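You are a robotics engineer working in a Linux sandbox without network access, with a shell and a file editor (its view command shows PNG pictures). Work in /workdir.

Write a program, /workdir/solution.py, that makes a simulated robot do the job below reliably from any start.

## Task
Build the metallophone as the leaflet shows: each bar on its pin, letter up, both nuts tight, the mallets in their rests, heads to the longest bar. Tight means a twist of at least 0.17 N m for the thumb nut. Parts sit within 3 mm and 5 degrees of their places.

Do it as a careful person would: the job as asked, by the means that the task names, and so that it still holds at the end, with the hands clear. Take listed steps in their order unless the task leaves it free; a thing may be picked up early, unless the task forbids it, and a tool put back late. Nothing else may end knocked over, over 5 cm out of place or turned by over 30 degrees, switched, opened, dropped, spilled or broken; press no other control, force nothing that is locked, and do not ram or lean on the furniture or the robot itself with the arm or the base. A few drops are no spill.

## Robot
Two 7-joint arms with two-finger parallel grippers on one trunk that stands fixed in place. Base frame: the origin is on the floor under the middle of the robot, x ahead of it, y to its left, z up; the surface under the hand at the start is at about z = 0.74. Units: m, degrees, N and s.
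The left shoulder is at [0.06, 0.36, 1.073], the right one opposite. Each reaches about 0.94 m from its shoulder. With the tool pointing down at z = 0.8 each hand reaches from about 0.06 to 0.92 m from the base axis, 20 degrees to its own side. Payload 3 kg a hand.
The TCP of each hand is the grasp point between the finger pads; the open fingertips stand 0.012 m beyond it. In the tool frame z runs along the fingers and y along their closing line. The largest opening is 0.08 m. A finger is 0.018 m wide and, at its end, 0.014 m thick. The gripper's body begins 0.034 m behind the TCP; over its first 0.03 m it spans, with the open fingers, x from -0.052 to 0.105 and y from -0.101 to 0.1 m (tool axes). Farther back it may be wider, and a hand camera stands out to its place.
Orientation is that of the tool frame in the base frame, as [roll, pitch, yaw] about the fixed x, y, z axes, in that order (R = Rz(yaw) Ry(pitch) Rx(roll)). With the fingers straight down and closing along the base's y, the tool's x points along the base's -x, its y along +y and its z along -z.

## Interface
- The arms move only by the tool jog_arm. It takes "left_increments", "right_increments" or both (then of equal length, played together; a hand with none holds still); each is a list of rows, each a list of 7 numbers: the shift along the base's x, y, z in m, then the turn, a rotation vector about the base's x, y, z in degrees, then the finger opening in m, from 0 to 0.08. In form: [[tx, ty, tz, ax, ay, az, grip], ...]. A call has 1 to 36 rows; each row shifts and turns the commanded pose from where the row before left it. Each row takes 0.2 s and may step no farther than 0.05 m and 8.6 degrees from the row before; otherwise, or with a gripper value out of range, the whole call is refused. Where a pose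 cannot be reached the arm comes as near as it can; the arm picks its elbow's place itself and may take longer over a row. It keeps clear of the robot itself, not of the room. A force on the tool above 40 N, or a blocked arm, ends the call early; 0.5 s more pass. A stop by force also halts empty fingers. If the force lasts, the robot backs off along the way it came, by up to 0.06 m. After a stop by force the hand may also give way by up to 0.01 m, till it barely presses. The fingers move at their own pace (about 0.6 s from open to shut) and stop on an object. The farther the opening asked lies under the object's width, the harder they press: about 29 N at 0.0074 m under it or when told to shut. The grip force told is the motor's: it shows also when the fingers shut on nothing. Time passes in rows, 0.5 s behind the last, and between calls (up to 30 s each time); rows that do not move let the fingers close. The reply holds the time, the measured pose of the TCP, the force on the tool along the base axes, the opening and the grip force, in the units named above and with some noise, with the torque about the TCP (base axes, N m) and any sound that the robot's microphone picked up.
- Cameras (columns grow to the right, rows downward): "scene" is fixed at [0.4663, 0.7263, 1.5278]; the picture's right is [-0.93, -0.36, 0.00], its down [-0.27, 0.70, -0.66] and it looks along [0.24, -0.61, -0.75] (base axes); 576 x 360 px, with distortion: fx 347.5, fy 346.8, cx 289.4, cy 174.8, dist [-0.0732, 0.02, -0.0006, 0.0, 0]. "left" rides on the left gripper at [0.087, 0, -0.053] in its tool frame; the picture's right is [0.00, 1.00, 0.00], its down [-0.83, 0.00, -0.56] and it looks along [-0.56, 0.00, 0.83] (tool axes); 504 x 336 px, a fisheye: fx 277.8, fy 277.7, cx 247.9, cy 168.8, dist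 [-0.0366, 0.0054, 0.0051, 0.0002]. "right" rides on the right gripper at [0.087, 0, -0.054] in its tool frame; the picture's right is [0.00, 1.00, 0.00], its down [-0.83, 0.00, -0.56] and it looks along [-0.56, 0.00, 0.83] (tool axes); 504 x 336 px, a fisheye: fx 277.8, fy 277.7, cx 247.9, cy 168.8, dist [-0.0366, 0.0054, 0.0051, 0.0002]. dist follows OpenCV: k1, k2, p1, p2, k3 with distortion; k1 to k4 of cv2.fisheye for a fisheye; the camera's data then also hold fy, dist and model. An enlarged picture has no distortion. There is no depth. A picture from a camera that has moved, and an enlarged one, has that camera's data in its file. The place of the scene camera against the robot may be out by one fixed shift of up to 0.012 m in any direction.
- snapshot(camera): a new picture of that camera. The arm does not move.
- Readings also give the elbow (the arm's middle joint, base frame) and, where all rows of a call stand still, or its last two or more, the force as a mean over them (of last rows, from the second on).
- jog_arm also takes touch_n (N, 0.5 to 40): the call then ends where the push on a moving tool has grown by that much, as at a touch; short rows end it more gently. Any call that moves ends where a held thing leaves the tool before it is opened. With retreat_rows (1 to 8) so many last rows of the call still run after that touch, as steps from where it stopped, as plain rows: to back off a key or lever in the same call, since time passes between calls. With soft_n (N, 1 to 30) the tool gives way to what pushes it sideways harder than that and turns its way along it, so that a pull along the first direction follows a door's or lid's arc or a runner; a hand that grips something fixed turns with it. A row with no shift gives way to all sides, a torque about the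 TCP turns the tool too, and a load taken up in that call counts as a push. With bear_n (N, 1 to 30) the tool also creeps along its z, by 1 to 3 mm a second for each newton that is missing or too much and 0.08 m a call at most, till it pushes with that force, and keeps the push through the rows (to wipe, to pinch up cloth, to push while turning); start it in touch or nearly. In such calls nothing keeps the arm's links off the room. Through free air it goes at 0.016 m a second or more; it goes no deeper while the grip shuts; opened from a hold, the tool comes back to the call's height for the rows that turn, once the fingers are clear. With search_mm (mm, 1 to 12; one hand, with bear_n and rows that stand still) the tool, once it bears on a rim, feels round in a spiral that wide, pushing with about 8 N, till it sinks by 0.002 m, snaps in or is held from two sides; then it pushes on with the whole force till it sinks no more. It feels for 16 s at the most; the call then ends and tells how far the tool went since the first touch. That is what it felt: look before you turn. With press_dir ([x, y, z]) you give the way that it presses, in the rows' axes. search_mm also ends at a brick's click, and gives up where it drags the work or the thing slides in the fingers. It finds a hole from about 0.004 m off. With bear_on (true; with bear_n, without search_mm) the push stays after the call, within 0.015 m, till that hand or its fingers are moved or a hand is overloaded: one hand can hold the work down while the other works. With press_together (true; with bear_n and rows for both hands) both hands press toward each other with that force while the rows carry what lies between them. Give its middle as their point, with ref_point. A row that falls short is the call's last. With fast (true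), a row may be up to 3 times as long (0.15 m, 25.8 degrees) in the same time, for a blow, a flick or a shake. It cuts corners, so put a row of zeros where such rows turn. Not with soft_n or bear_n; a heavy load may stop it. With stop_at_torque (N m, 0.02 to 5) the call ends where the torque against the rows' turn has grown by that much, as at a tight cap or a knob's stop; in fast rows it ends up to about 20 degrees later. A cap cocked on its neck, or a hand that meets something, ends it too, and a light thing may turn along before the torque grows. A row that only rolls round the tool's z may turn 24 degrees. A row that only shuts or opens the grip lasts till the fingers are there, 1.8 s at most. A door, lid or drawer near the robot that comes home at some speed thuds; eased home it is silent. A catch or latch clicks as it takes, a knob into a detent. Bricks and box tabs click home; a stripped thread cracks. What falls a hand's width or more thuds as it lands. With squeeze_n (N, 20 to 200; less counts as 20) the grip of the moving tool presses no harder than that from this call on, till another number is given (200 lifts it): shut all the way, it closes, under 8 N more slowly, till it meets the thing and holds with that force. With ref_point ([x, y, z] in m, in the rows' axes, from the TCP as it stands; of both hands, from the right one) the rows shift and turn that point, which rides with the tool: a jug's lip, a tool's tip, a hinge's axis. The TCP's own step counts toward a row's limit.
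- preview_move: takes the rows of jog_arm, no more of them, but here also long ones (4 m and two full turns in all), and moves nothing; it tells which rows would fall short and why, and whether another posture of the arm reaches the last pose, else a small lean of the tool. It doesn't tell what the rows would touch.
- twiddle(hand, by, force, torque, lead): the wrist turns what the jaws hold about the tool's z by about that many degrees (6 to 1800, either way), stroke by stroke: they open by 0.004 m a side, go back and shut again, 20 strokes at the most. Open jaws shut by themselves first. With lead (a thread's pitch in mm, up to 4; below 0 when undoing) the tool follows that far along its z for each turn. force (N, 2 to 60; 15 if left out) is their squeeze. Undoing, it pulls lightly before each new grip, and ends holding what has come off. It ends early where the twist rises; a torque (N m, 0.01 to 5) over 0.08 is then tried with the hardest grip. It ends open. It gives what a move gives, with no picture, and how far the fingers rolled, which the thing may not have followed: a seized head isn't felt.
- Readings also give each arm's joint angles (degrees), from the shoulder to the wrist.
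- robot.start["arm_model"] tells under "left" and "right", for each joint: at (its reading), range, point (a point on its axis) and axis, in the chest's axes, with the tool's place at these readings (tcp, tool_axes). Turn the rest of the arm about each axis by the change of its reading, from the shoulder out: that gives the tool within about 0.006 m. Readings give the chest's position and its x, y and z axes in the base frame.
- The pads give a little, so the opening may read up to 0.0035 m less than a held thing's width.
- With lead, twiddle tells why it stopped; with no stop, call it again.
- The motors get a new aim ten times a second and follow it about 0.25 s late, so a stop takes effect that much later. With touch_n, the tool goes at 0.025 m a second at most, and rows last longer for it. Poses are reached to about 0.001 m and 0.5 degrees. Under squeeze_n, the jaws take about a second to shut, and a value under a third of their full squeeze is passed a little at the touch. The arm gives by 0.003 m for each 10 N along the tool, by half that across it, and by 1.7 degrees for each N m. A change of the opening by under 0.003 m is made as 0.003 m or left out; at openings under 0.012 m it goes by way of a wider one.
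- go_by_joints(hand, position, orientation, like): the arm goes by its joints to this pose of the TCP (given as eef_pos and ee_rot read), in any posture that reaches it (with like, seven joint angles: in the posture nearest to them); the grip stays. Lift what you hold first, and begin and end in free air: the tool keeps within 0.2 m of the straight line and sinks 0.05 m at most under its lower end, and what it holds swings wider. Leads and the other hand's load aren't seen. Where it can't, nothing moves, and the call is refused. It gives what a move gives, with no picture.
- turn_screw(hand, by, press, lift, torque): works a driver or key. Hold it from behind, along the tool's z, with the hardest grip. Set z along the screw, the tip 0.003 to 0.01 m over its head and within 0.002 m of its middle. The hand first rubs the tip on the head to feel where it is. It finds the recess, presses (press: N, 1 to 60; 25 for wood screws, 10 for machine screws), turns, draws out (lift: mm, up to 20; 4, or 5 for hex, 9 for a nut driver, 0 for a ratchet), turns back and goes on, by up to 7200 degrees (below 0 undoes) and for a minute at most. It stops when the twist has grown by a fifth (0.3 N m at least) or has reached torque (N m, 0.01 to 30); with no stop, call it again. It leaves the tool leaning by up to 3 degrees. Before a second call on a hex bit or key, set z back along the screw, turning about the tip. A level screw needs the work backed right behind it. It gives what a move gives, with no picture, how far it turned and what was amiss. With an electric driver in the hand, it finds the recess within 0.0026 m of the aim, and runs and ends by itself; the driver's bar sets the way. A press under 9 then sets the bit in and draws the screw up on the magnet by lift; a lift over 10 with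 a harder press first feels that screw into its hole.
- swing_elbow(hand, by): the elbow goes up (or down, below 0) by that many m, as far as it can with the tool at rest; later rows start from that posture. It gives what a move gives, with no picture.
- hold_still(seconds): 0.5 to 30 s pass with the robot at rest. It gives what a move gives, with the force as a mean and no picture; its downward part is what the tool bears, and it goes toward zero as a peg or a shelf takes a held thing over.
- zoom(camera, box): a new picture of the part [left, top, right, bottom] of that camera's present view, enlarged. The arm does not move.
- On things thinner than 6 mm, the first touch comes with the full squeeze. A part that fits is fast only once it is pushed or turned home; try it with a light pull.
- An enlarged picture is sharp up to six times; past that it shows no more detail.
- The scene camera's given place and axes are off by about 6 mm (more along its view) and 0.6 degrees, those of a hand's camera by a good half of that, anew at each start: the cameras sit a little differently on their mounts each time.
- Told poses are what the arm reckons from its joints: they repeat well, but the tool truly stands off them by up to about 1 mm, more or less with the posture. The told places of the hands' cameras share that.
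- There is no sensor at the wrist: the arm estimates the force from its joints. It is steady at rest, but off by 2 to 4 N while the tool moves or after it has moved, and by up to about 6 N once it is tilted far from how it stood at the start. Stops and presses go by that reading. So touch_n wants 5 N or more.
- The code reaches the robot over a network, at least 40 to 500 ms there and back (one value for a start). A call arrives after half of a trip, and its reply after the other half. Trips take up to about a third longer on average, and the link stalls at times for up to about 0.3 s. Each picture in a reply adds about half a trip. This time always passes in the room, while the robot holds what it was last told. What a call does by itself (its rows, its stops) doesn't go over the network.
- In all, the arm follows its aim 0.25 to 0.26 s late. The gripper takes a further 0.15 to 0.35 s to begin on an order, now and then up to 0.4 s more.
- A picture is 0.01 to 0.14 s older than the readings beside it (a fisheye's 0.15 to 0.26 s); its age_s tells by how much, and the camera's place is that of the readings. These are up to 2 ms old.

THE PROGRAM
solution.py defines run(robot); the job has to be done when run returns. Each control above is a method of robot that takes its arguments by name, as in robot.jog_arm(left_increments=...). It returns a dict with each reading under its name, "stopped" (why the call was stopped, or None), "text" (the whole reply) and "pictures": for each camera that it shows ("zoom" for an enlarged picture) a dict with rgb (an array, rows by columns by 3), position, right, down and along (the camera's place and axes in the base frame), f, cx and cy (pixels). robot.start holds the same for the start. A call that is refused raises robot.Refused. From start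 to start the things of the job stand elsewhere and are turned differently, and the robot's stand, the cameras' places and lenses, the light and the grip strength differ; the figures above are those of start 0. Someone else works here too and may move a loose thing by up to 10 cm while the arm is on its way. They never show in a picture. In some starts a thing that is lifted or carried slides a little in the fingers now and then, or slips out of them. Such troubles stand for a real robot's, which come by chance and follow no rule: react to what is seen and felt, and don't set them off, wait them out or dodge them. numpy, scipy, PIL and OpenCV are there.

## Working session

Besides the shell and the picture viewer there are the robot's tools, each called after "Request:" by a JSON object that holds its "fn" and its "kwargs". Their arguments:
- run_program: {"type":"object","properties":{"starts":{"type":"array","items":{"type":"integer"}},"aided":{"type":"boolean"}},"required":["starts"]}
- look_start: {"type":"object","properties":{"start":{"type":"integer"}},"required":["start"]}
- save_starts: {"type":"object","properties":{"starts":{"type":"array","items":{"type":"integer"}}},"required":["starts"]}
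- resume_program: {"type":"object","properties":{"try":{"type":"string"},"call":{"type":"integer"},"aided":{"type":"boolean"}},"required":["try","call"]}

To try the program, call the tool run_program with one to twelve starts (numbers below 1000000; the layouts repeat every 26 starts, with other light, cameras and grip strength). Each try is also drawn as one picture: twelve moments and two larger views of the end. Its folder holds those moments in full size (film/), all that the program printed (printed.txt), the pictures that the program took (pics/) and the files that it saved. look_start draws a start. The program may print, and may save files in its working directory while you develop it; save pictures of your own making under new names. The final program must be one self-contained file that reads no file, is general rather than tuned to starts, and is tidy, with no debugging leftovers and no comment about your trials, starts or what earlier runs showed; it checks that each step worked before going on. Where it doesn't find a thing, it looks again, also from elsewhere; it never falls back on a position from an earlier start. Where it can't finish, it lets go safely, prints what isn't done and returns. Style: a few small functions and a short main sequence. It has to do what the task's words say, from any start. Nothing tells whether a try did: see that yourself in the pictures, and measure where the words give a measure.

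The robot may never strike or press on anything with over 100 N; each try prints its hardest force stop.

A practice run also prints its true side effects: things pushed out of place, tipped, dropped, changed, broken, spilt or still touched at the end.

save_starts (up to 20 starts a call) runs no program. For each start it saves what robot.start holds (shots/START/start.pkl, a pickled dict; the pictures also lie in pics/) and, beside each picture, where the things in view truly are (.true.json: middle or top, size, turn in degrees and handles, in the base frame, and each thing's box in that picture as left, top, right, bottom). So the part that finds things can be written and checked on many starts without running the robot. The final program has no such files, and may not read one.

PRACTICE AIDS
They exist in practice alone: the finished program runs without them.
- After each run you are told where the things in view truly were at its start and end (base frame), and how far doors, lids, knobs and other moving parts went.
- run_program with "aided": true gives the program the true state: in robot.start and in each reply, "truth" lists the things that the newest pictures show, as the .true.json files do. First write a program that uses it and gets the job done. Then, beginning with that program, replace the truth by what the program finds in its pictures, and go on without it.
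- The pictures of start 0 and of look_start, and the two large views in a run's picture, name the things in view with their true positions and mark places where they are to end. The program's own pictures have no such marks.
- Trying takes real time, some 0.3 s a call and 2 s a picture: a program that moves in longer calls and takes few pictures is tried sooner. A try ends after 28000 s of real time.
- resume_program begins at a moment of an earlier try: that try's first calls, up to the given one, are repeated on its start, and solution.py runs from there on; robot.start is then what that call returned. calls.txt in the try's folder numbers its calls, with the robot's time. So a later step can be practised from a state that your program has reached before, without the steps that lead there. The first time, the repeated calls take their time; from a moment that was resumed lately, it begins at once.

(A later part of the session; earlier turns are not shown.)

View /workdir/tmp/sc0.png

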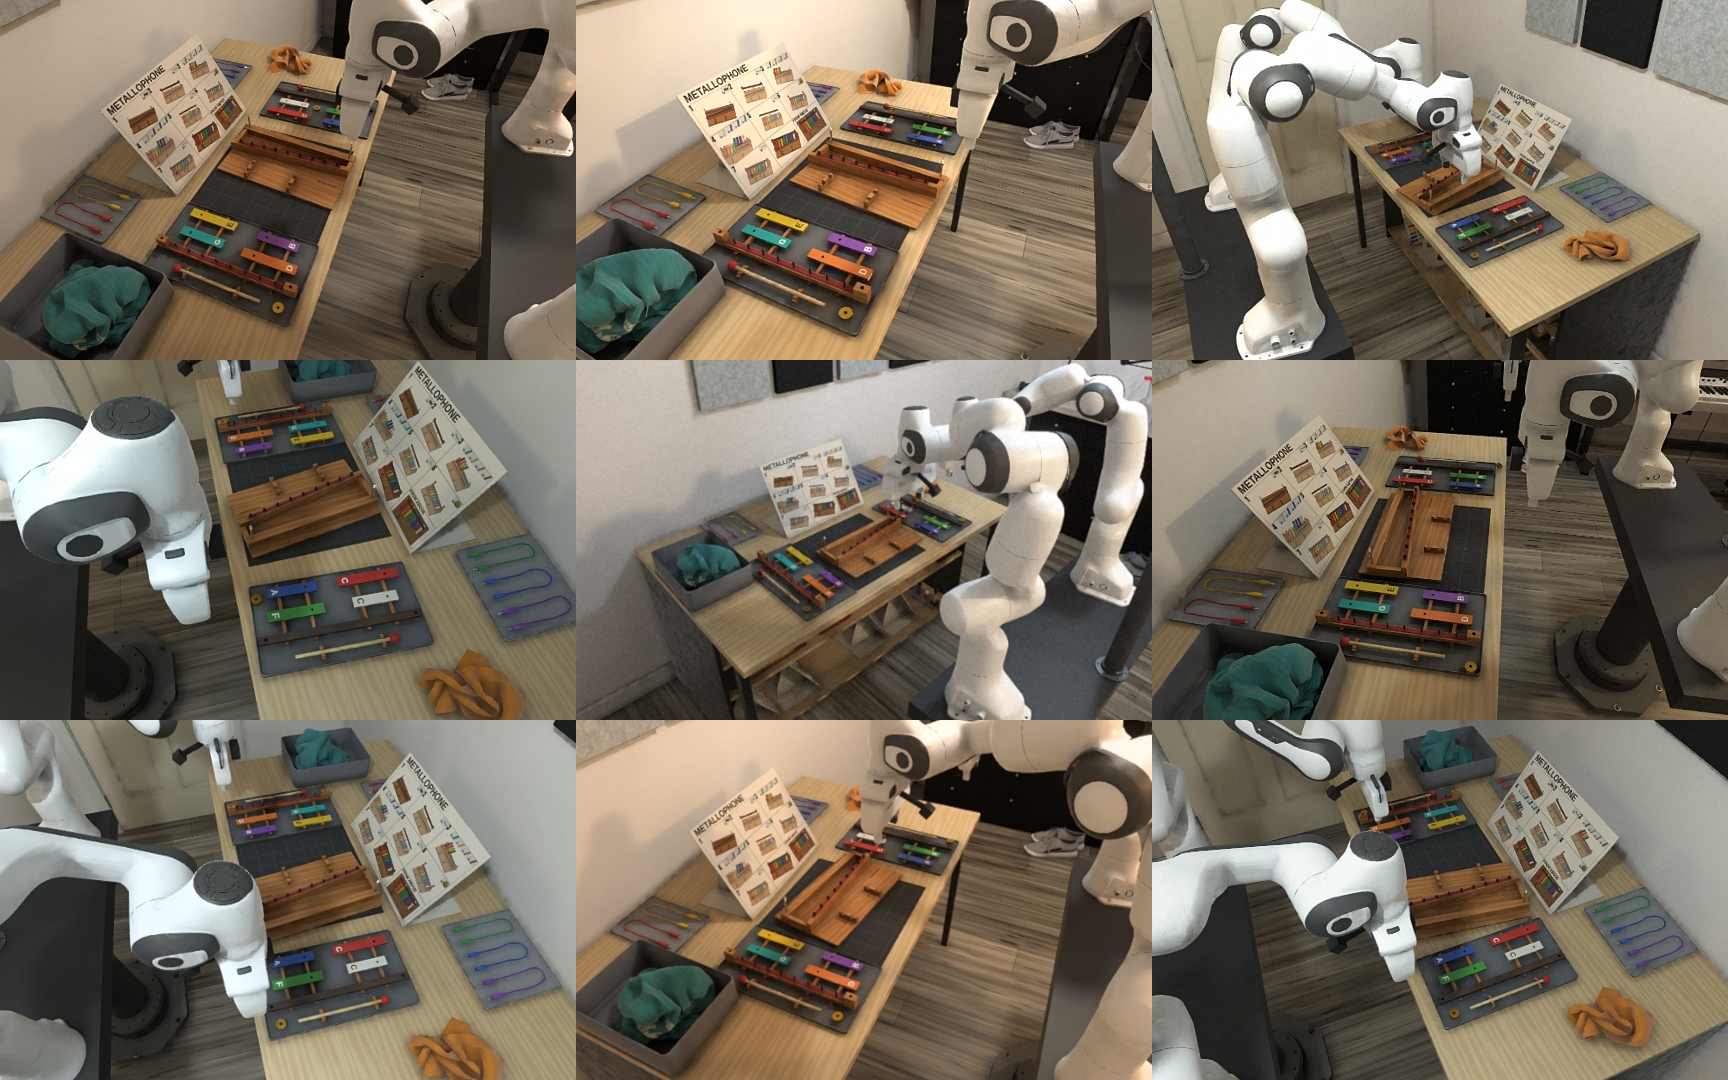

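View /workdir/tmp/sc9.png

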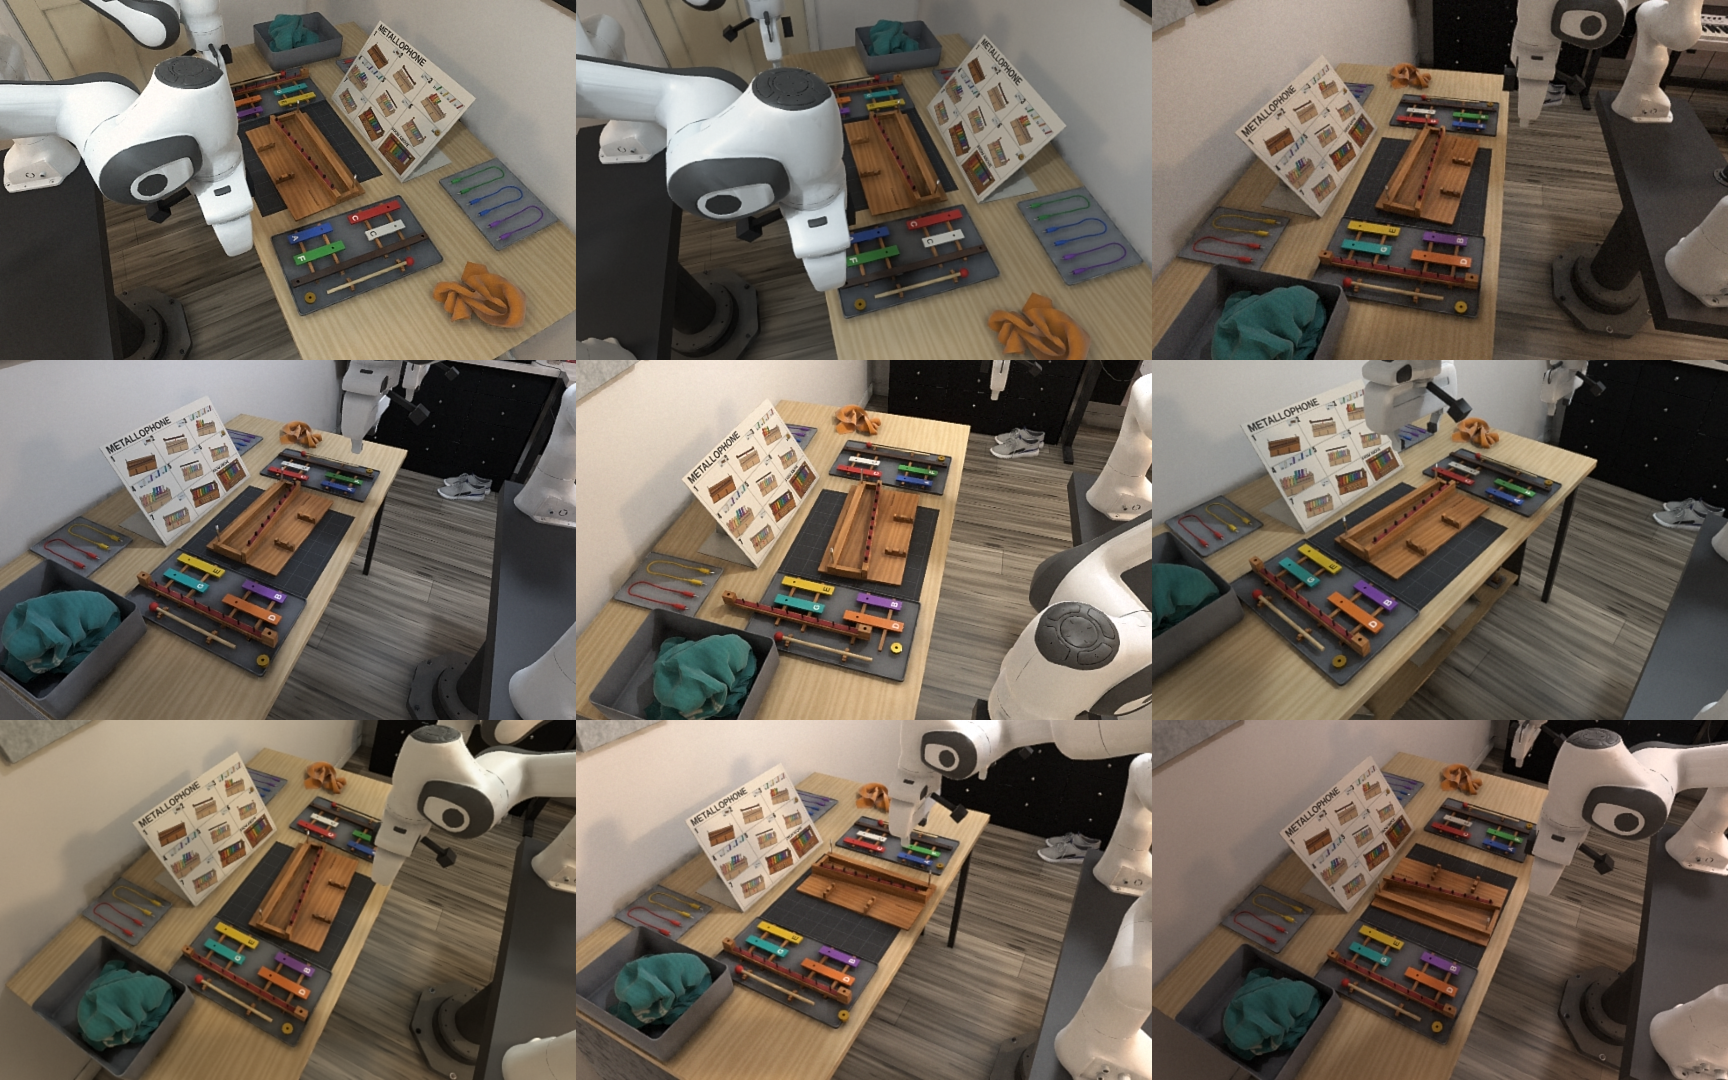

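View /workdir/tmp/sc18.png

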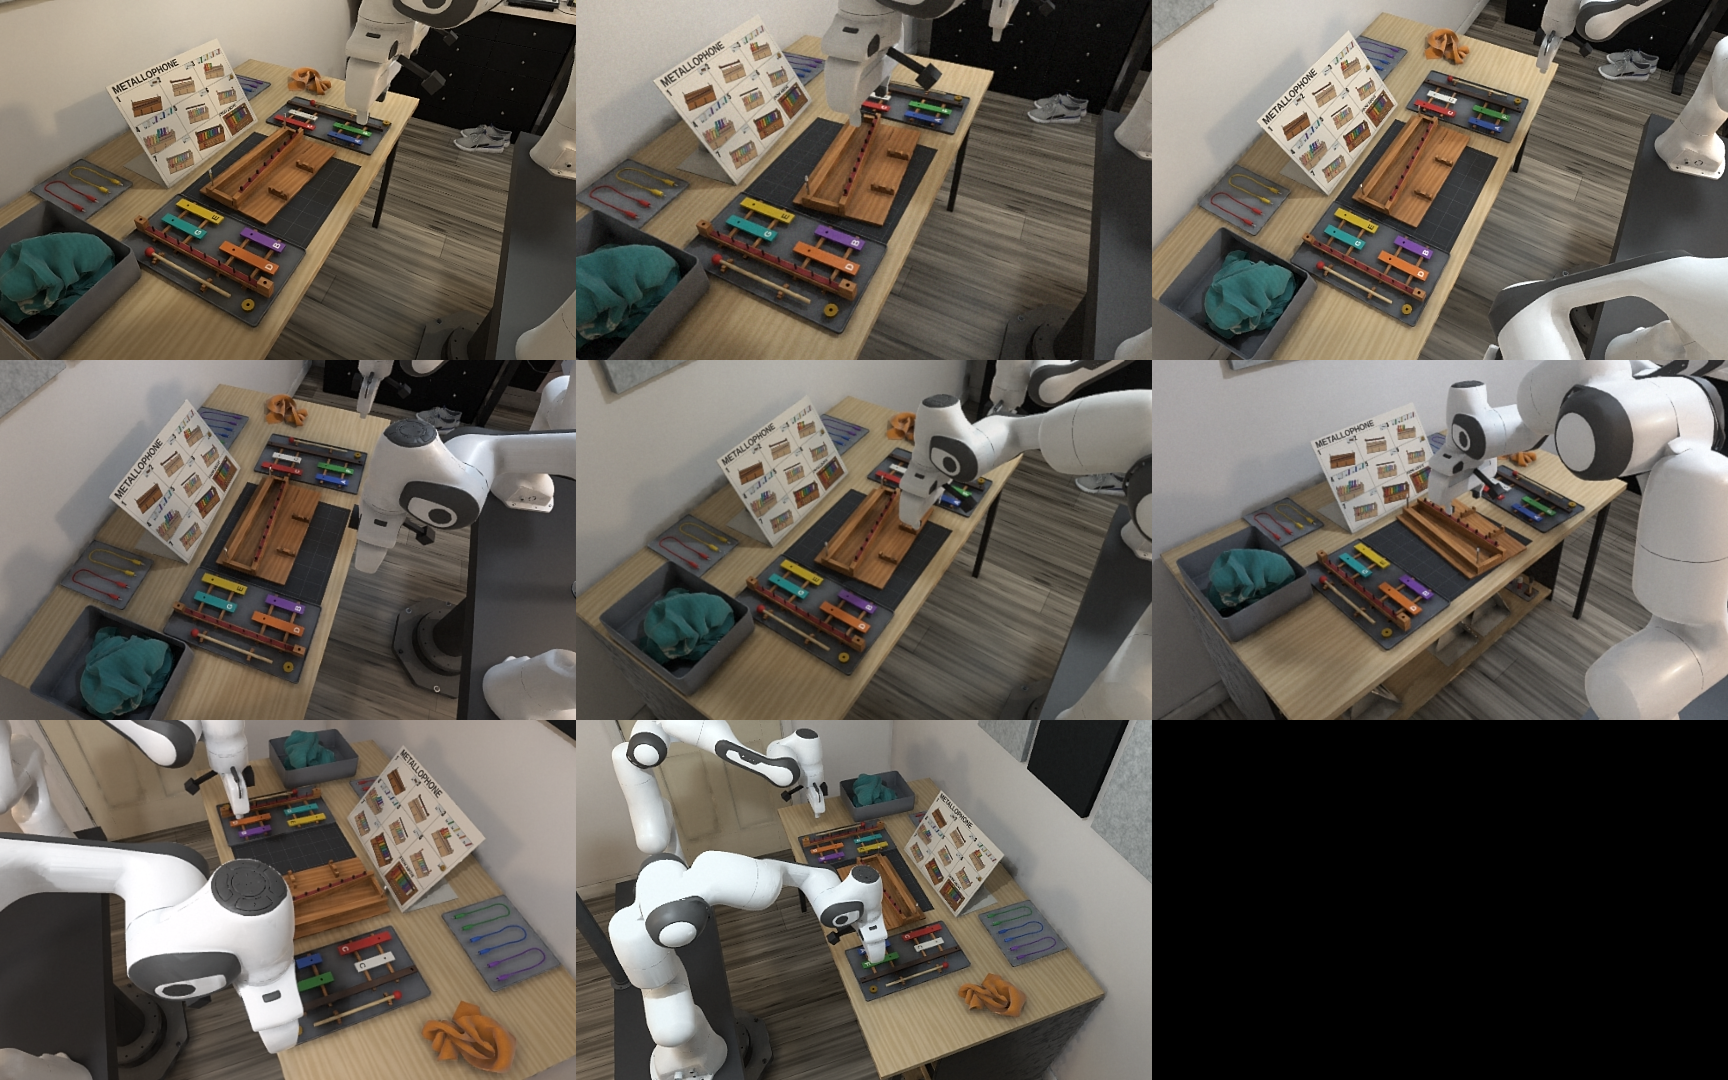

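```bash
cd /workdir; python3 -c "
import json,pickle
for i in range(26):
    T={}
    for c in ('scene','left','right'):
        for t in json.load(open(f'shots/{i}/pics/000_{c}.true.json'))['things']:
            T[(t['name'],tuple(t['centre']))]=t
    print(i,' | '.join(f\"{t['name'][:3]} {int(t['centre'][0]*1000)},{int(t['centre'][1]*1000)} {t['yaw']:.0f}\"+(f\" t{t['tilt']} z{t['centre'][2]}\" if t['tilt'] not in (0,9) else '') for t in T.values()))
"
cat > solution.py <<'E'
import numpy as np
def run(robot):
    r=robot.zoom(camera='scene',box=[110,45,250,215])
    print(r['text']); print({k:v for k,v in r['pictures']['zoom'].items() if k!='rgb'}, r['pictures']['zoom']['rgb'].shape)
    r=robot.zoom(camera='scene',box=[240,110,400,230])
    r=robot.zoom(camera='scene',box=[140,200,330,350])
    for rows in ([[0,0.02,0.0,0,0,0,0.08]]*1,):
        r=robot.jog_arm(left_increments=rows)
        print(r['text'], r.keys())
    r=robot.go_by_joints(hand='left',position=[0.78,0.08,1.05],orientation=[180,-30,180])
    print(r['text'])
    r=robot.snapshot(camera='left')
    print(r['text'])
E
```

```text
0 met 755,57 177 | pin 765,438 0 | kee 748,-272 1 | red 838,-159 -89 | ora 673,385 -90 | yel 858,327 -90 | gre 654,-222 -89 | tea 858,385 -90 | blu 653,-164 -89 | pur 673,327 -90 | whi 839,-217 -89 | mal 765,483 180 | mal 749,-318 -179 | thu 608,481 180 | thu 755,-220 -146 | kee 747,-237 -89
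1 met 740,-7 175 | pin 765,338 0 | kee 755,-363 0 | red 847,-252 -90 | ora 672,285 -90 | yel 857,227 -90 | gre 662,-310 -90 | tea 857,285 -90 | blu 662,-252 -90 | pur 672,227 -90 | whi 847,-310 -90 | mal 765,384 180 | mal 755,-409 -180 | thu 608,381 -180 | thu 598,-407 -180 | kee 755,-328 -90
2 met 758,21 -167 | pin 765,388 0 | kee 760,-328 1 | red 851,-216 -89 | ora 672,335 -90 | yel 857,277 -90 | gre 667,-277 -89 | tea 857,335 -90 | blu 665,-219 -89 | pur 672,277 -90 | whi 852,-274 -89 | mal 765,434 180 | mal 761,-374 -179 | thu 608,431 -180 | thu 604,-374 -179 | pin 765,353 -90
3 met 760,135 -171 | pin 765,488 0 | kee 751,-232 -4 | red 850,-127 -94 | ora 673,435 -90 | yel 858,377 -90 | gre 662,-173 -94 | tea 858,435 -90 | blu 665,-115 -94 | pur 673,377 -90 | whi 846,-185 -94 | mal 765,533 180 | mal 747,-277 176 | thu 608,531 180 | thu 580,-118 -152 | pin 765,453 -90
4 met 742,72 -89 | pin 765,438 0 | kee 765,-281 2 | red 852,-166 -88 | ora 673,385 -90 | yel 858,327 -90 | gre 670,-232 -88 | tea 858,385 -90 | blu 667,-174 -88 | pur 673,327 -90 | whi 855,-224 -88 | mal 765,483 180 | mal 767,-326 -178 | thu 608,481 180 | thu 610,-330 -178 | kee 763,-246 -88
5 met 807,88 -88 | pin 765,438 0 | kee 765,-278 0 | red 858,-167 -90 | ora 673,385 -90 | yel 857,327 -90 | gre 672,-225 -90 | tea 858,385 -90 | blu 672,-167 -90 | pur 673,327 -90 | whi 858,-225 -90 | mal 765,484 -180 | mal 765,-324 180 | thu 595,499 -57 t7 z0.752 | thu 562,-330 12 t27 z0.749 | kee 765,-243 -90
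6 met 769,-58 -174 | pin 765,338 0 | kee 753,-367 -1 | red 847,-258 -91 | ora 673,285 -90 | yel 858,227 -90 | gre 661,-313 -91 | tea 858,285 -90 | blu 662,-255 -91 | pur 673,227 -90 | whi 846,-316 -91 | mal 765,383 180 | mal 752,-413 179 | thu 608,381 180 | thu 595,-408 179 | kee 753,-332 -91
7 met 799,29 -97 | pin 765,388 0 | kee 745,-333 0 | red 838,-223 -90 | ora 672,335 -90 | yel 857,277 -90 | gre 653,-280 -90 | tea 857,335 -90 | blu 653,-222 -90 | pur 672,277 -90 | whi 838,-281 -90 | mal 765,434 180 | mal 745,-379 180 | thu 608,431 -180 | thu 582,-383 -88 | kee 745,-298 -90
8 met 770,11 172 | pin 765,438 0 | kee 765,-278 0 | red 857,-167 -90 | ora 672,385 -90 | yel 857,327 -90 | gre 672,-225 -90 | tea 857,385 -90 | blu 672,-167 -90 | pur 672,327 -90 | whi 857,-225 -90 | mal 765,484 180 | mal 765,-324 -180 | thu 608,481 -180 | thu 608,-321 -180 | pin 765,403 -90
9 met 758,70 -88 | pin 765,438 0 | kee 761,-288 -3 | red 858,-182 -93 | ora 673,385 -90 | yel 858,327 -90 | gre 671,-231 -93 | tea 858,385 -90 | blu 673,-173 -93 | pur 673,327 -90 | whi 856,-240 -93 | mal 765,483 180 | mal 759,-334 177 | thu 608,481 180 | thu 602,-324 177 | pin 765,403 -90
10 met 804,86 -90 | pin 765,438 0 | kee 757,-268 1 | red 848,-156 -89 | ora 672,385 -90 | yel 857,327 -90 | gre 664,-216 -89 | tea 857,385 -90 | blu 663,-158 -89 | pur 672,327 -90 | whi 849,-214 -89 | mal 765,484 180 | mal 757,-313 -179 | thu 613,492 93 | thu 607,-323 101 | kee 756,-233 -89
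11 met 753,127 -96 | pin 765,488 0 | kee 763,-227 0 | red 855,-116 -90 | ora 673,435 -90 | yel 858,377 -90 | gre 670,-174 -90 | tea 858,435 -90 | blu 670,-116 -90 | pur 673,377 -90 | whi 855,-174 -90 | mal 765,533 180 | mal 763,-272 180 | thu 610,545 -87 | thu 606,-269 180 | kee 763,-192 -90
12 met 780,125 -92 | pin 765,488 0 | kee 775,-239 1 | red 865,-126 -89 | ora 673,435 -90 | yel 858,377 -90 | gre 681,-187 -89 | tea 858,435 -90 | blu 680,-129 -89 | pur 673,377 -90 | whi 866,-184 -89 | mal 765,533 180 | mal 775,-284 -179 | thu 586,532 166 t7 z0.752 | thu 618,-284 -179 | kee 774,-204 -89
13 met 753,-22 -87 | pin 851,326 -1 | kee 771,-380 -1 | red 865,-271 -91 | ora 673,285 -90 | yel 858,227 -90 | gre 679,-326 -91 | tea 858,285 -90 | blu 680,-268 -91 | pur 673,227 -90 | whi 864,-329 -91 | mal 765,384 180 | mal 770,-426 179 | thu 605,339 98 | thu 613,-421 179 | kee 771,-345 -91
14 met 781,71 -91 | pin 765,438 0 | kee 749,-284 -1 | red 842,-173 -91 | ora 673,385 -90 | yel 858,327 -90 | gre 657,-230 -91 | tea 858,385 -90 | blu 657,-172 -91 | pur 673,327 -90 | whi 842,-231 -91 | mal 765,483 180 | mal 748,-329 179 | thu 608,481 180 | thu 591,-325 179 | kee 749,-249 -91
15 met 757,133 -85 | pin 765,488 0 | kee 754,-230 -4 | red 853,-125 -94 | ora 673,435 -90 | yel 858,377 -90 | gre 665,-171 -94 | tea 858,435 -90 | blu 668,-114 -94 | pur 673,377 -90 | whi 850,-183 -94 | mal 765,533 180 | mal 751,-276 176 | thu 608,531 180 | thu 595,-263 176 | kee 756,-195 -94
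16 met 743,86 180 | pin 765,488 0 | kee 764,-220 1 | red 854,-108 -89 | ora 673,435 -90 | yel 858,377 -90 | gre 670,-169 -89 | tea 858,435 -90 | blu 669,-111 -89 | pur 673,377 -90 | whi 855,-166 -89 | mal 765,533 180 | mal 765,-266 -179 | thu 574,528 180 | thu 583,-118 52 t7 z0.752 | kee 763,-185 -89
17 met 771,220 3 | pin 765,538 0 | kee 773,-178 0 | red 867,-67 -90 | ora 672,485 -90 | yel 857,427 -90 | gre 681,-124 -90 | tea 857,485 -90 | blu 681,-66 -90 | pur 672,427 -90 | whi 866,-125 -90 | mal 765,584 180 | mal 773,-223 180 | thu 608,581 -180 | thu 616,-220 180 | kee 774,-143 -90
18 met 794,133 -94 | pin 765,488 0 | kee 764,-224 -1 | red 858,-115 -91 | ora 673,435 -90 | yel 858,377 -90 | gre 672,-170 -91 | tea 858,435 -90 | blu 673,-112 -91 | pur 673,377 -90 | whi 857,-173 -91 | mal 765,533 180 | mal 763,-270 179 | thu 608,531 180 | thu 587,-274 113 | kee 764,-189 -91
19 met 736,79 -84 | pin 765,438 0 | kee 754,-287 1 | red 845,-174 -89 | ora 673,385 -90 | yel 858,327 -90 | gre 660,-235 -89 | tea 858,385 -90 | blu 659,-177 -89 | pur 673,327 -90 | whi 845,-232 -89 | mal 765,483 180 | mal 754,-332 -179 | thu 608,481 180 | thu 597,-332 -179 | pin 765,403 -90
20 met 803,82 -91 | pin 765,438 0 | kee 763,-273 2 | red 852,-159 -88 | ora 672,385 -90 | yel 857,327 -90 | gre 669,-223 -88 | tea 857,385 -90 | blu 667,-165 -88 | pur 672,327 -90 | whi 854,-217 -88 | mal 765,484 180 | mal 765,-319 -178 | thu 608,481 -180 | thu 608,-322 -178 | kee 762,-238 -88
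21 met 805,84 -90 | pin 765,438 0 | kee 773,-272 2 | red 861,-158 -88 | ora 673,385 -90 | yel 858,327 -90 | gre 678,-223 -88 | tea 858,385 -90 | blu 676,-165 -88 | pur 673,327 -90 | whi 863,-216 -88 | mal 765,483 180 | mal 775,-318 -178 | thu 608,481 180 | thu 618,-322 -178 | kee 771,-237 -88
22 met 767,74 -86 | pin 765,438 0 | kee 755,-286 1 | red 846,-174 -89 | ora 673,385 -90 | yel 858,327 -90 | gre 662,-233 -89 | tea 858,385 -90 | blu 661,-175 -89 | pur 673,327 -90 | whi 847,-232 -89 | mal 765,483 180 | mal 755,-331 -179 | thu 608,481 180 | thu 598,-330 -179 | kee 754,-251 -89
23 met 766,12 -8 | pin 765,388 0 | kee 753,-329 -6 | red 856,-228 -96 | ora 673,335 -90 | yel 858,277 -90 | gre 666,-268 -96 | tea 858,335 -90 | blu 672,-210 -96 | pur 673,277 -90 | whi 850,-286 -96 | mal 765,433 180 | mal 748,-375 174 | thu 608,431 180 | thu 592,-357 174 | kee 756,-295 -96
24 met 774,-41 -180 | pin 765,388 0 | kee 748,-338 1 | red 839,-225 -89 | ora 672,335 -90 | yel 857,277 -90 | gre 655,-286 -89 | tea 857,335 -90 | blu 654,-228 -89 | pur 672,277 -90 | whi 840,-283 -89 | mal 765,434 180 | mal 749,-383 -179 | thu 608,431 -180 | thu 592,-383 -179 | kee 748,-303 -89
25 met 791,76 -88 | pin 765,438 0 | kee 769,-281 1 | red 860,-168 -89 | ora 673,385 -90 | yel 858,327 -90 | gre 676,-230 -89 | tea 858,385 -90 | blu 674,-172 -89 | pur 673,327 -90 | whi 861,-226 -89 | mal 765,483 180 | mal 770,-327 -179 | thu 608,481 180 | thu 613,-327 -179 | kee 769,-246 -89
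```

Request:
{"fn": "run_program", "kwargs": {"starts": [18], "aided": true}}

```text
start 18: the program crashed; ended at 1 s after 5 calls; force stops 0; side effects: none; picture: runs/004_start18/film.png
truly, at the start (base frame, m): metallophone frame middle [0.794, 0.133, 0.784], turned -94.0 degrees; pin rail middle [0.765, 0.488, 0.77], turned 0.0 degrees; keeper strip middle [0.764, -0.224, 0.759], turned -1.0 degrees; red tone bar middle [0.858, -0.115, 0.757], turned -91.0 degrees; orange tone bar middle [0.673, 0.435, 0.757], turned -90.0 degrees; yellow tone bar middle [0.858, 0.377, 0.757], turned -90.0 degrees; green tone bar middle [0.672, -0.17, 0.757], turned -91.0 degrees; teal tone bar middle [0.858, 0.435, 0.757], turned -90.0 degrees; blue tone bar middle [0.673, -0.112, 0.757], turned -91.0 degrees; purple tone bar middle [0.673, 0.377, 0.757], turned -90.0 degrees; white tone bar middle [0.857, -0.173, 0.757], turned -91.0 degrees; mallet middle [0.765, 0.533, 0.758], turned 180.0 degrees; mallet middle [0.763, -0.27, 0.758], turned 179.0 degrees; thumb nut middle [0.608, 0.531, 0.751], turned 180.0 degrees; thumb nut middle [0.587, -0.274, 0.751], turned 113.0 degrees; keeper tray middle [0.764, -0.189, 0.749], turned -91.0 degrees
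truly, at the end (base frame, m): metallophone frame middle [0.794, 0.133, 0.784], turned -94.0 degrees; pin rail middle [0.765, 0.488, 0.77], turned 0.0 degrees; keeper strip middle [0.764, -0.224, 0.759], turned -1.0 degrees; red tone bar middle [0.858, -0.115, 0.757], turned -91.0 degrees; orange tone bar middle [0.673, 0.435, 0.757], turned -90.0 degrees; yellow tone bar middle [0.858, 0.377, 0.757], turned -90.0 degrees; green tone bar middle [0.672, -0.17, 0.757], turned -91.0 degrees; teal tone bar middle [0.858, 0.435, 0.757], turned -90.0 degrees; blue tone bar middle [0.673, -0.112, 0.757], turned -91.0 degrees; purple tone bar middle [0.673, 0.377, 0.757], turned -90.0 degrees; white tone bar middle [0.857, -0.173, 0.757], turned -91.0 degrees; mallet middle [0.765, 0.533, 0.758], turned 180.0 degrees; mallet middle [0.763, -0.27, 0.758], turned 179.0 degrees; thumb nut middle [0.608, 0.531, 0.751], turned 180.0 degrees; thumb nut middle [0.587, -0.274, 0.751], turned 113.0 degrees; keeper tray middle [0.764, -0.189, 0.749], turned -91.0 degrees
2.06 times; it has an f, cx and cy of its own
{'position': array([0.3539, 0.8246, 1.3989]), 'right': array([-0.8752, -0.4838,  0.    ]), 'down': array([-0.3069,  0.5552, -0.773 ]), 'along': array([ 0.374 , -0.6765, -0.6344]), 'f': 753.8, 'cx': 517.5, 'cy': 273.9, 'age_s': 0.03} (358, 576, 3)
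time_s: 1.2
left_eef_pos: [0.5081, 0.2688, 1.0871]
left_ee_rot: [-179.9, 0.0, -180.0]
left_contact_force: [0.3, -0.6, 0.1]
left_torque: [0.06, 0.08, -0.19]
left_width: 0.0801
left_grip_force: 0.1
left_joint angles: [6.7, -16.3, 4.4, 133.9, 1.5, 62.3, 10.2]
left_elbow: [0.05, 0.3548, 1.399]
right_eef_pos: [0.5402, -0.1846, 1.0316]
right_ee_rot: [-180.0, 0.0, 179.9]
right_contact_force: [0.1, 0.2, 1.1]
right_torque: [0.04, 0.0, -0.01]
right_width: 0.0801
right_grip_force: 0.0
right_joint angles: [15.3, -3.6, 4.7, 129.0, 0.4, 54.7, 19.9]
right_elbow: [0.1179, -0.337, 1.3941]
left joints allow a turn about the tool's z of: [230.0, -110.0]
chest position: [-0.0003, -0.0001, 1.073]
chest axes: [[1.0, 0.0, 0.0], [0.0, 1.0, 0.0001], [0.0, -0.0001, 1.0]] dict_keys(['stopped', 'text', 'time_s', 'left_eef_pos', 'left_ee_rot', 'left_contact_force', 'left_torque', 'left_width', 'left_grip_force', 'left_joint angles', 'left_elbow', 'right_eef_pos', 'right_ee_rot', 'right_contact_force', 'right_torque', 'right_width', 'right_grip_force', 'right_joint angles', 'right_elbow', "left joints allow a turn about the tool's z of", 'chest position', 'chest axes', 'truth', 'pictures'])
Traceback (most recent call last):
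  File "solution.py", line 10, in run
    r=robot.go_by_joints(hand='left',position=[0.78,0.08,1.05],orientation=[180,-30,180])
Refused: it found no way there; nothing moved
```

```bash
cd /workdir; ls -R runs/004_start18; cat runs/004_start18/calls.txt; head -c 1500 runs/004_start18/printed.txt
```

```text
runs/004_start18:
calls.txt
film
film.png
pics
printed.txt
solution.py

runs/004_start18/film:
00_0s.png
01_0s.png
02_0s.png
03_0s.png
04_0s.png
05_0s.png
06_1s.png
07_1s.png
08_1s.png
09_1s.png
10_1s.png
11_1s.png

runs/004_start18/pics:
000_left.json
000_left.png
000_right.json
000_right.png
000_scene.json
000_scene.png
001_zoom.json
001_zoom.png
002_zoom.json
002_zoom.png
003_zoom.json
003_zoom.png
1 0.1 s zoom
2 0.2 s zoom
3 0.4 s zoom
4 1.2 s jog_arm
2.06 times; it has an f, cx and cy of its own
{'position': array([0.3539, 0.8246, 1.3989]), 'right': array([-0.8752, -0.4838,  0.    ]), 'down': array([-0.3069,  0.5552, -0.773 ]), 'along': array([ 0.374 , -0.6765, -0.6344]), 'f': 753.8, 'cx': 517.5, 'cy': 273.9, 'age_s': 0.03} (358, 576, 3)
time_s: 1.2
left_eef_pos: [0.5081, 0.2688, 1.0871]
left_ee_rot: [-179.9, 0.0, -180.0]
left_contact_force: [0.3, -0.6, 0.1]
left_torque: [0.06, 0.08, -0.19]
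left_width: 0.0801
left_grip_force: 0.1
left_joint angles: [6.7, -16.3, 4.4, 133.9, 1.5, 62.3, 10.2]
left_elbow: [0.05, 0.3548, 1.399]
right_eef_pos: [0.5402, -0.1846, 1.0316]
right_ee_rot: [-180.0, 0.0, 179.9]
right_contact_force: [0.1, 0.2, 1.1]
right_torque: [0.04, 0.0, -0.01]
right_width: 0.0801
right_grip_force: 0.0
right_joint angles: [15.3, -3.6, 4.7, 129.0, 0.4, 54.7, 19.9]
right_elbow: [0.1179, -0.337, 1.3941]
left joints allow a turn about the tool's z of: [230.0, -110.0]
chest position: [-0.0003, -0.0001, 1.073]
chest axes: [[1.0, 0.0, 0.0], [0.0, 1.0, 0.0001], [0.0, -0.0001, 1.0]] dict_keys(['stopped', 'text', 'time_s', 'left_eef_pos', 'left_ee_rot', 'left_contact_force', 'left_torque', 'left_width', 'left_grip_force', 'left_joint angles', 'left_elbow', 'right_eef_pos', 'right_ee_rot', 'right_contact_force', 'right_torque', 'right_width', 'right_grip_force', 'right_joint angles', 'right_elbow', "left joints allow a turn about the tool's z of", 'chest position', 'chest axes', 'truth', 'pictures'])
Traceback (most recent call
```

View /workdir/runs/004_start18/pics/001_zoom.png

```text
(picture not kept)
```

View /workdir/runs/004_start18/pics/002_zoom.png

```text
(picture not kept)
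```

View /workdir/runs/004_start18/pics/003_zoom.png

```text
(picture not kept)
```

View /workdir/runs/004_start18/film.png

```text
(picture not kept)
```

```bash
cd /workdir; cat > lib0.py <<'E'
import numpy as np, cv2, pickle
from scipy.spatial.transform import Rotation as Rot
DOWN=np.diag([-1.,1,-1])
def Rz(a): return Rot.from_euler('z',a,degrees=True).as_matrix()
def Ry(a): return Rot.from_euler('y',a,degrees=True).as_matrix()
def Rx(a): return Rot.from_euler('x',a,degrees=True).as_matrix()
class Arm:
    def __init__(s,robot,hand):
        s.robot=robot; s.hand=hand; s.r=robot.start; s.grip=0.08
    @property
    def p(s): return np.array(s.r[s.hand+'_eef_pos'])
    @property
    def R(s): return Rot.from_euler('xyz',s.r[s.hand+'_ee_rot'],degrees=True).as_matrix()
    def jog(s,rows,**k):
        s.r=s.robot.jog_arm(**{s.hand+'_increments':[[float(v) for v in r] for r in rows]},**k)
        h=s.hand
        print('jog',h,len(rows),k,'t',s.r['time_s'],s.r[h+'_eef_pos'],s.r[h+'_ee_rot'],'F',s.r[h+'_contact_force'],'w',s.r[h+'_width'],s.r[h+'_grip_force'],s.r['stopped'])
        return s.r
    def move(s,p,R=None,step=0.04,astep=8,**k):
        d=np.array(p)-s.p
        w=np.zeros(3) if R is None else Rot.from_matrix(R@s.R.T).as_rotvec(degrees=True)
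        n=int(max(1,np.ceil(np.linalg.norm(d)/step),np.ceil(np.linalg.norm(w)/astep)))
        rows=[[*(d/n),*(w/n),s.grip]]*n
        for i in range(0,n,36): s.jog(rows[i:i+36],**k)
        return s.r
    def snap(s): return s.robot.snapshot(camera=s.hand)
    def zoom(s,box): return s.robot.zoom(camera=s.hand,box=box)
E
cat lib0.py > solution.py; cat >> solution.py <<'E'
def run(robot):
    L=Arm(robot,'left'); Rr=Arm(robot,'right')
    Rr.move([0.5,-0.35,1.05])
    L.move([0.75,0.13,1.05],Ry(-12)@DOWN)
    L.snap()
    L.move([0.78,0.13,1.08],Ry(-25)@DOWN)
    r=L.snap(); print(r['text'])
    for x in (110,200,290):
        for y in (60,130,200):
            L.zoom([x,y,x+120,y+80])
E
```

```text
(no output)
```

Request:
{"fn": "run_program", "kwargs": {"starts": [18], "aided": true}}

```text
start 18: the program ran to its end; ended at 6 s after 14 calls; force stops 0; side effects: none; picture: runs/005_start18/film.png
truly, at the start (base frame, m): metallophone frame middle [0.794, 0.133, 0.784], turned -94.0 degrees; pin rail middle [0.765, 0.488, 0.77], turned 0.0 degrees; keeper strip middle [0.764, -0.224, 0.759], turned -1.0 degrees; red tone bar middle [0.858, -0.115, 0.757], turned -91.0 degrees; orange tone bar middle [0.673, 0.435, 0.757], turned -90.0 degrees; yellow tone bar middle [0.858, 0.377, 0.757], turned -90.0 degrees; green tone bar middle [0.672, -0.17, 0.757], turned -91.0 degrees; teal tone bar middle [0.858, 0.435, 0.757], turned -90.0 degrees; blue tone bar middle [0.673, -0.112, 0.757], turned -91.0 degrees; purple tone bar middle [0.673, 0.377, 0.757], turned -90.0 degrees; white tone bar middle [0.857, -0.173, 0.757], turned -91.0 degrees; mallet middle [0.765, 0.533, 0.758], turned 180.0 degrees; mallet middle [0.763, -0.27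, 0.758], turned 179.0 degrees; thumb nut middle [0.608, 0.531, 0.751], turned 180.0 degrees; thumb nut middle [0.587, -0.274, 0.751], turned 113.0 degrees; keeper tray middle [0.764, -0.189, 0.749], turned -91.0 degrees
truly, at the end (base frame, m): metallophone frame middle [0.794, 0.133, 0.784], turned -94.0 degrees; pin rail middle [0.765, 0.488, 0.77], turned 0.0 degrees; keeper strip middle [0.764, -0.224, 0.759], turned -1.0 degrees; red tone bar middle [0.858, -0.115, 0.757], turned -91.0 degrees; orange tone bar middle [0.673, 0.435, 0.757], turned -90.0 degrees; yellow tone bar middle [0.858, 0.377, 0.757], turned -90.0 degrees; green tone bar middle [0.672, -0.17, 0.757], turned -91.0 degrees; teal tone bar middle [0.858, 0.435, 0.757], turned -90.0 degrees; blue tone bar middle [0.673, -0.112, 0.757], turned -91.0 degrees; purple tone bar middle [0.673, 0.377, 0.757], turned -90.0 degrees; white tone bar middle [0.857, -0.173, 0.757], turned -91.0 degrees; mallet middle [0.765, 0.533, 0.758], turned 180.0 degrees; mallet middle [0.763, -0.27, 0.758], turned 179.0 degrees; thumb nut middle [0.608, 0.531, 0.751], turned 180.0 degrees; thumb nut middle [0.587, -0.274, 0.751], turned 113.0 degrees; metallophone leaflet middle [1.086, 0.128, 0.873], turned -92.0 degrees
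jog right 5 {} t 1.6 [0.4999, -0.3491, 1.0502] [179.9, 0.0, -180.0] F [0.8, 0.3, 1.4] w 0.0801 0.1 None
jog left 7 {} t 3.8 [0.7499, 0.1301, 1.0506] [179.9, 11.5, -179.8] F [1.3, 1.3, 0.0] w 0.0801 0.1 None
jog left 2 {} t 4.9 [0.7806, 0.1296, 1.0797] [180.0, 25.3, 179.8] F [2.3, -0.9, -1.4] w 0.0801 0.0 None
taken
```

```bash
cd /workdir/runs/005_start18/pics; ls; python3 -c "
import cv2,numpy as np,glob
ims=[cv2.imread(f)[::-1,::-1] for f in sorted(glob.glob('*_left.png'))[1:]]
cv2.imwrite('/workdir/tmp/a.png',np.hstack(ims))
ims=[cv2.imread(f)[::-1,::-1] for f in sorted(glob.glob('*_zoom.png'))][::-1]
print([i.shape for i in ims])
cv2.imwrite('/workdir/tmp/b.png',np.hstack([np.vstack(ims[j*3:j*3+3]) for j in range(3)]))
"
```

```text
000_left.json
000_left.png
000_right.json
000_right.png
000_scene.json
000_scene.png
003_left.json
003_left.png
005_left.json
005_left.png
006_zoom.json
006_zoom.png
008_zoom.json
008_zoom.png
009_zoom.json
009_zoom.png
010_zoom.json
010_zoom.png
011_zoom.json
011_zoom.png
012_zoom.json
012_zoom.png
013_zoom.json
013_zoom.png
014_zoom.json
014_zoom.png
015_zoom.json
015_zoom.png
[(504, 504, 3), (504, 504, 3), (504, 504, 3), (504, 504, 3), (504, 504, 3), (504, 504, 3), (504, 504, 3), (504, 504, 3), (504, 504, 3)]
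```

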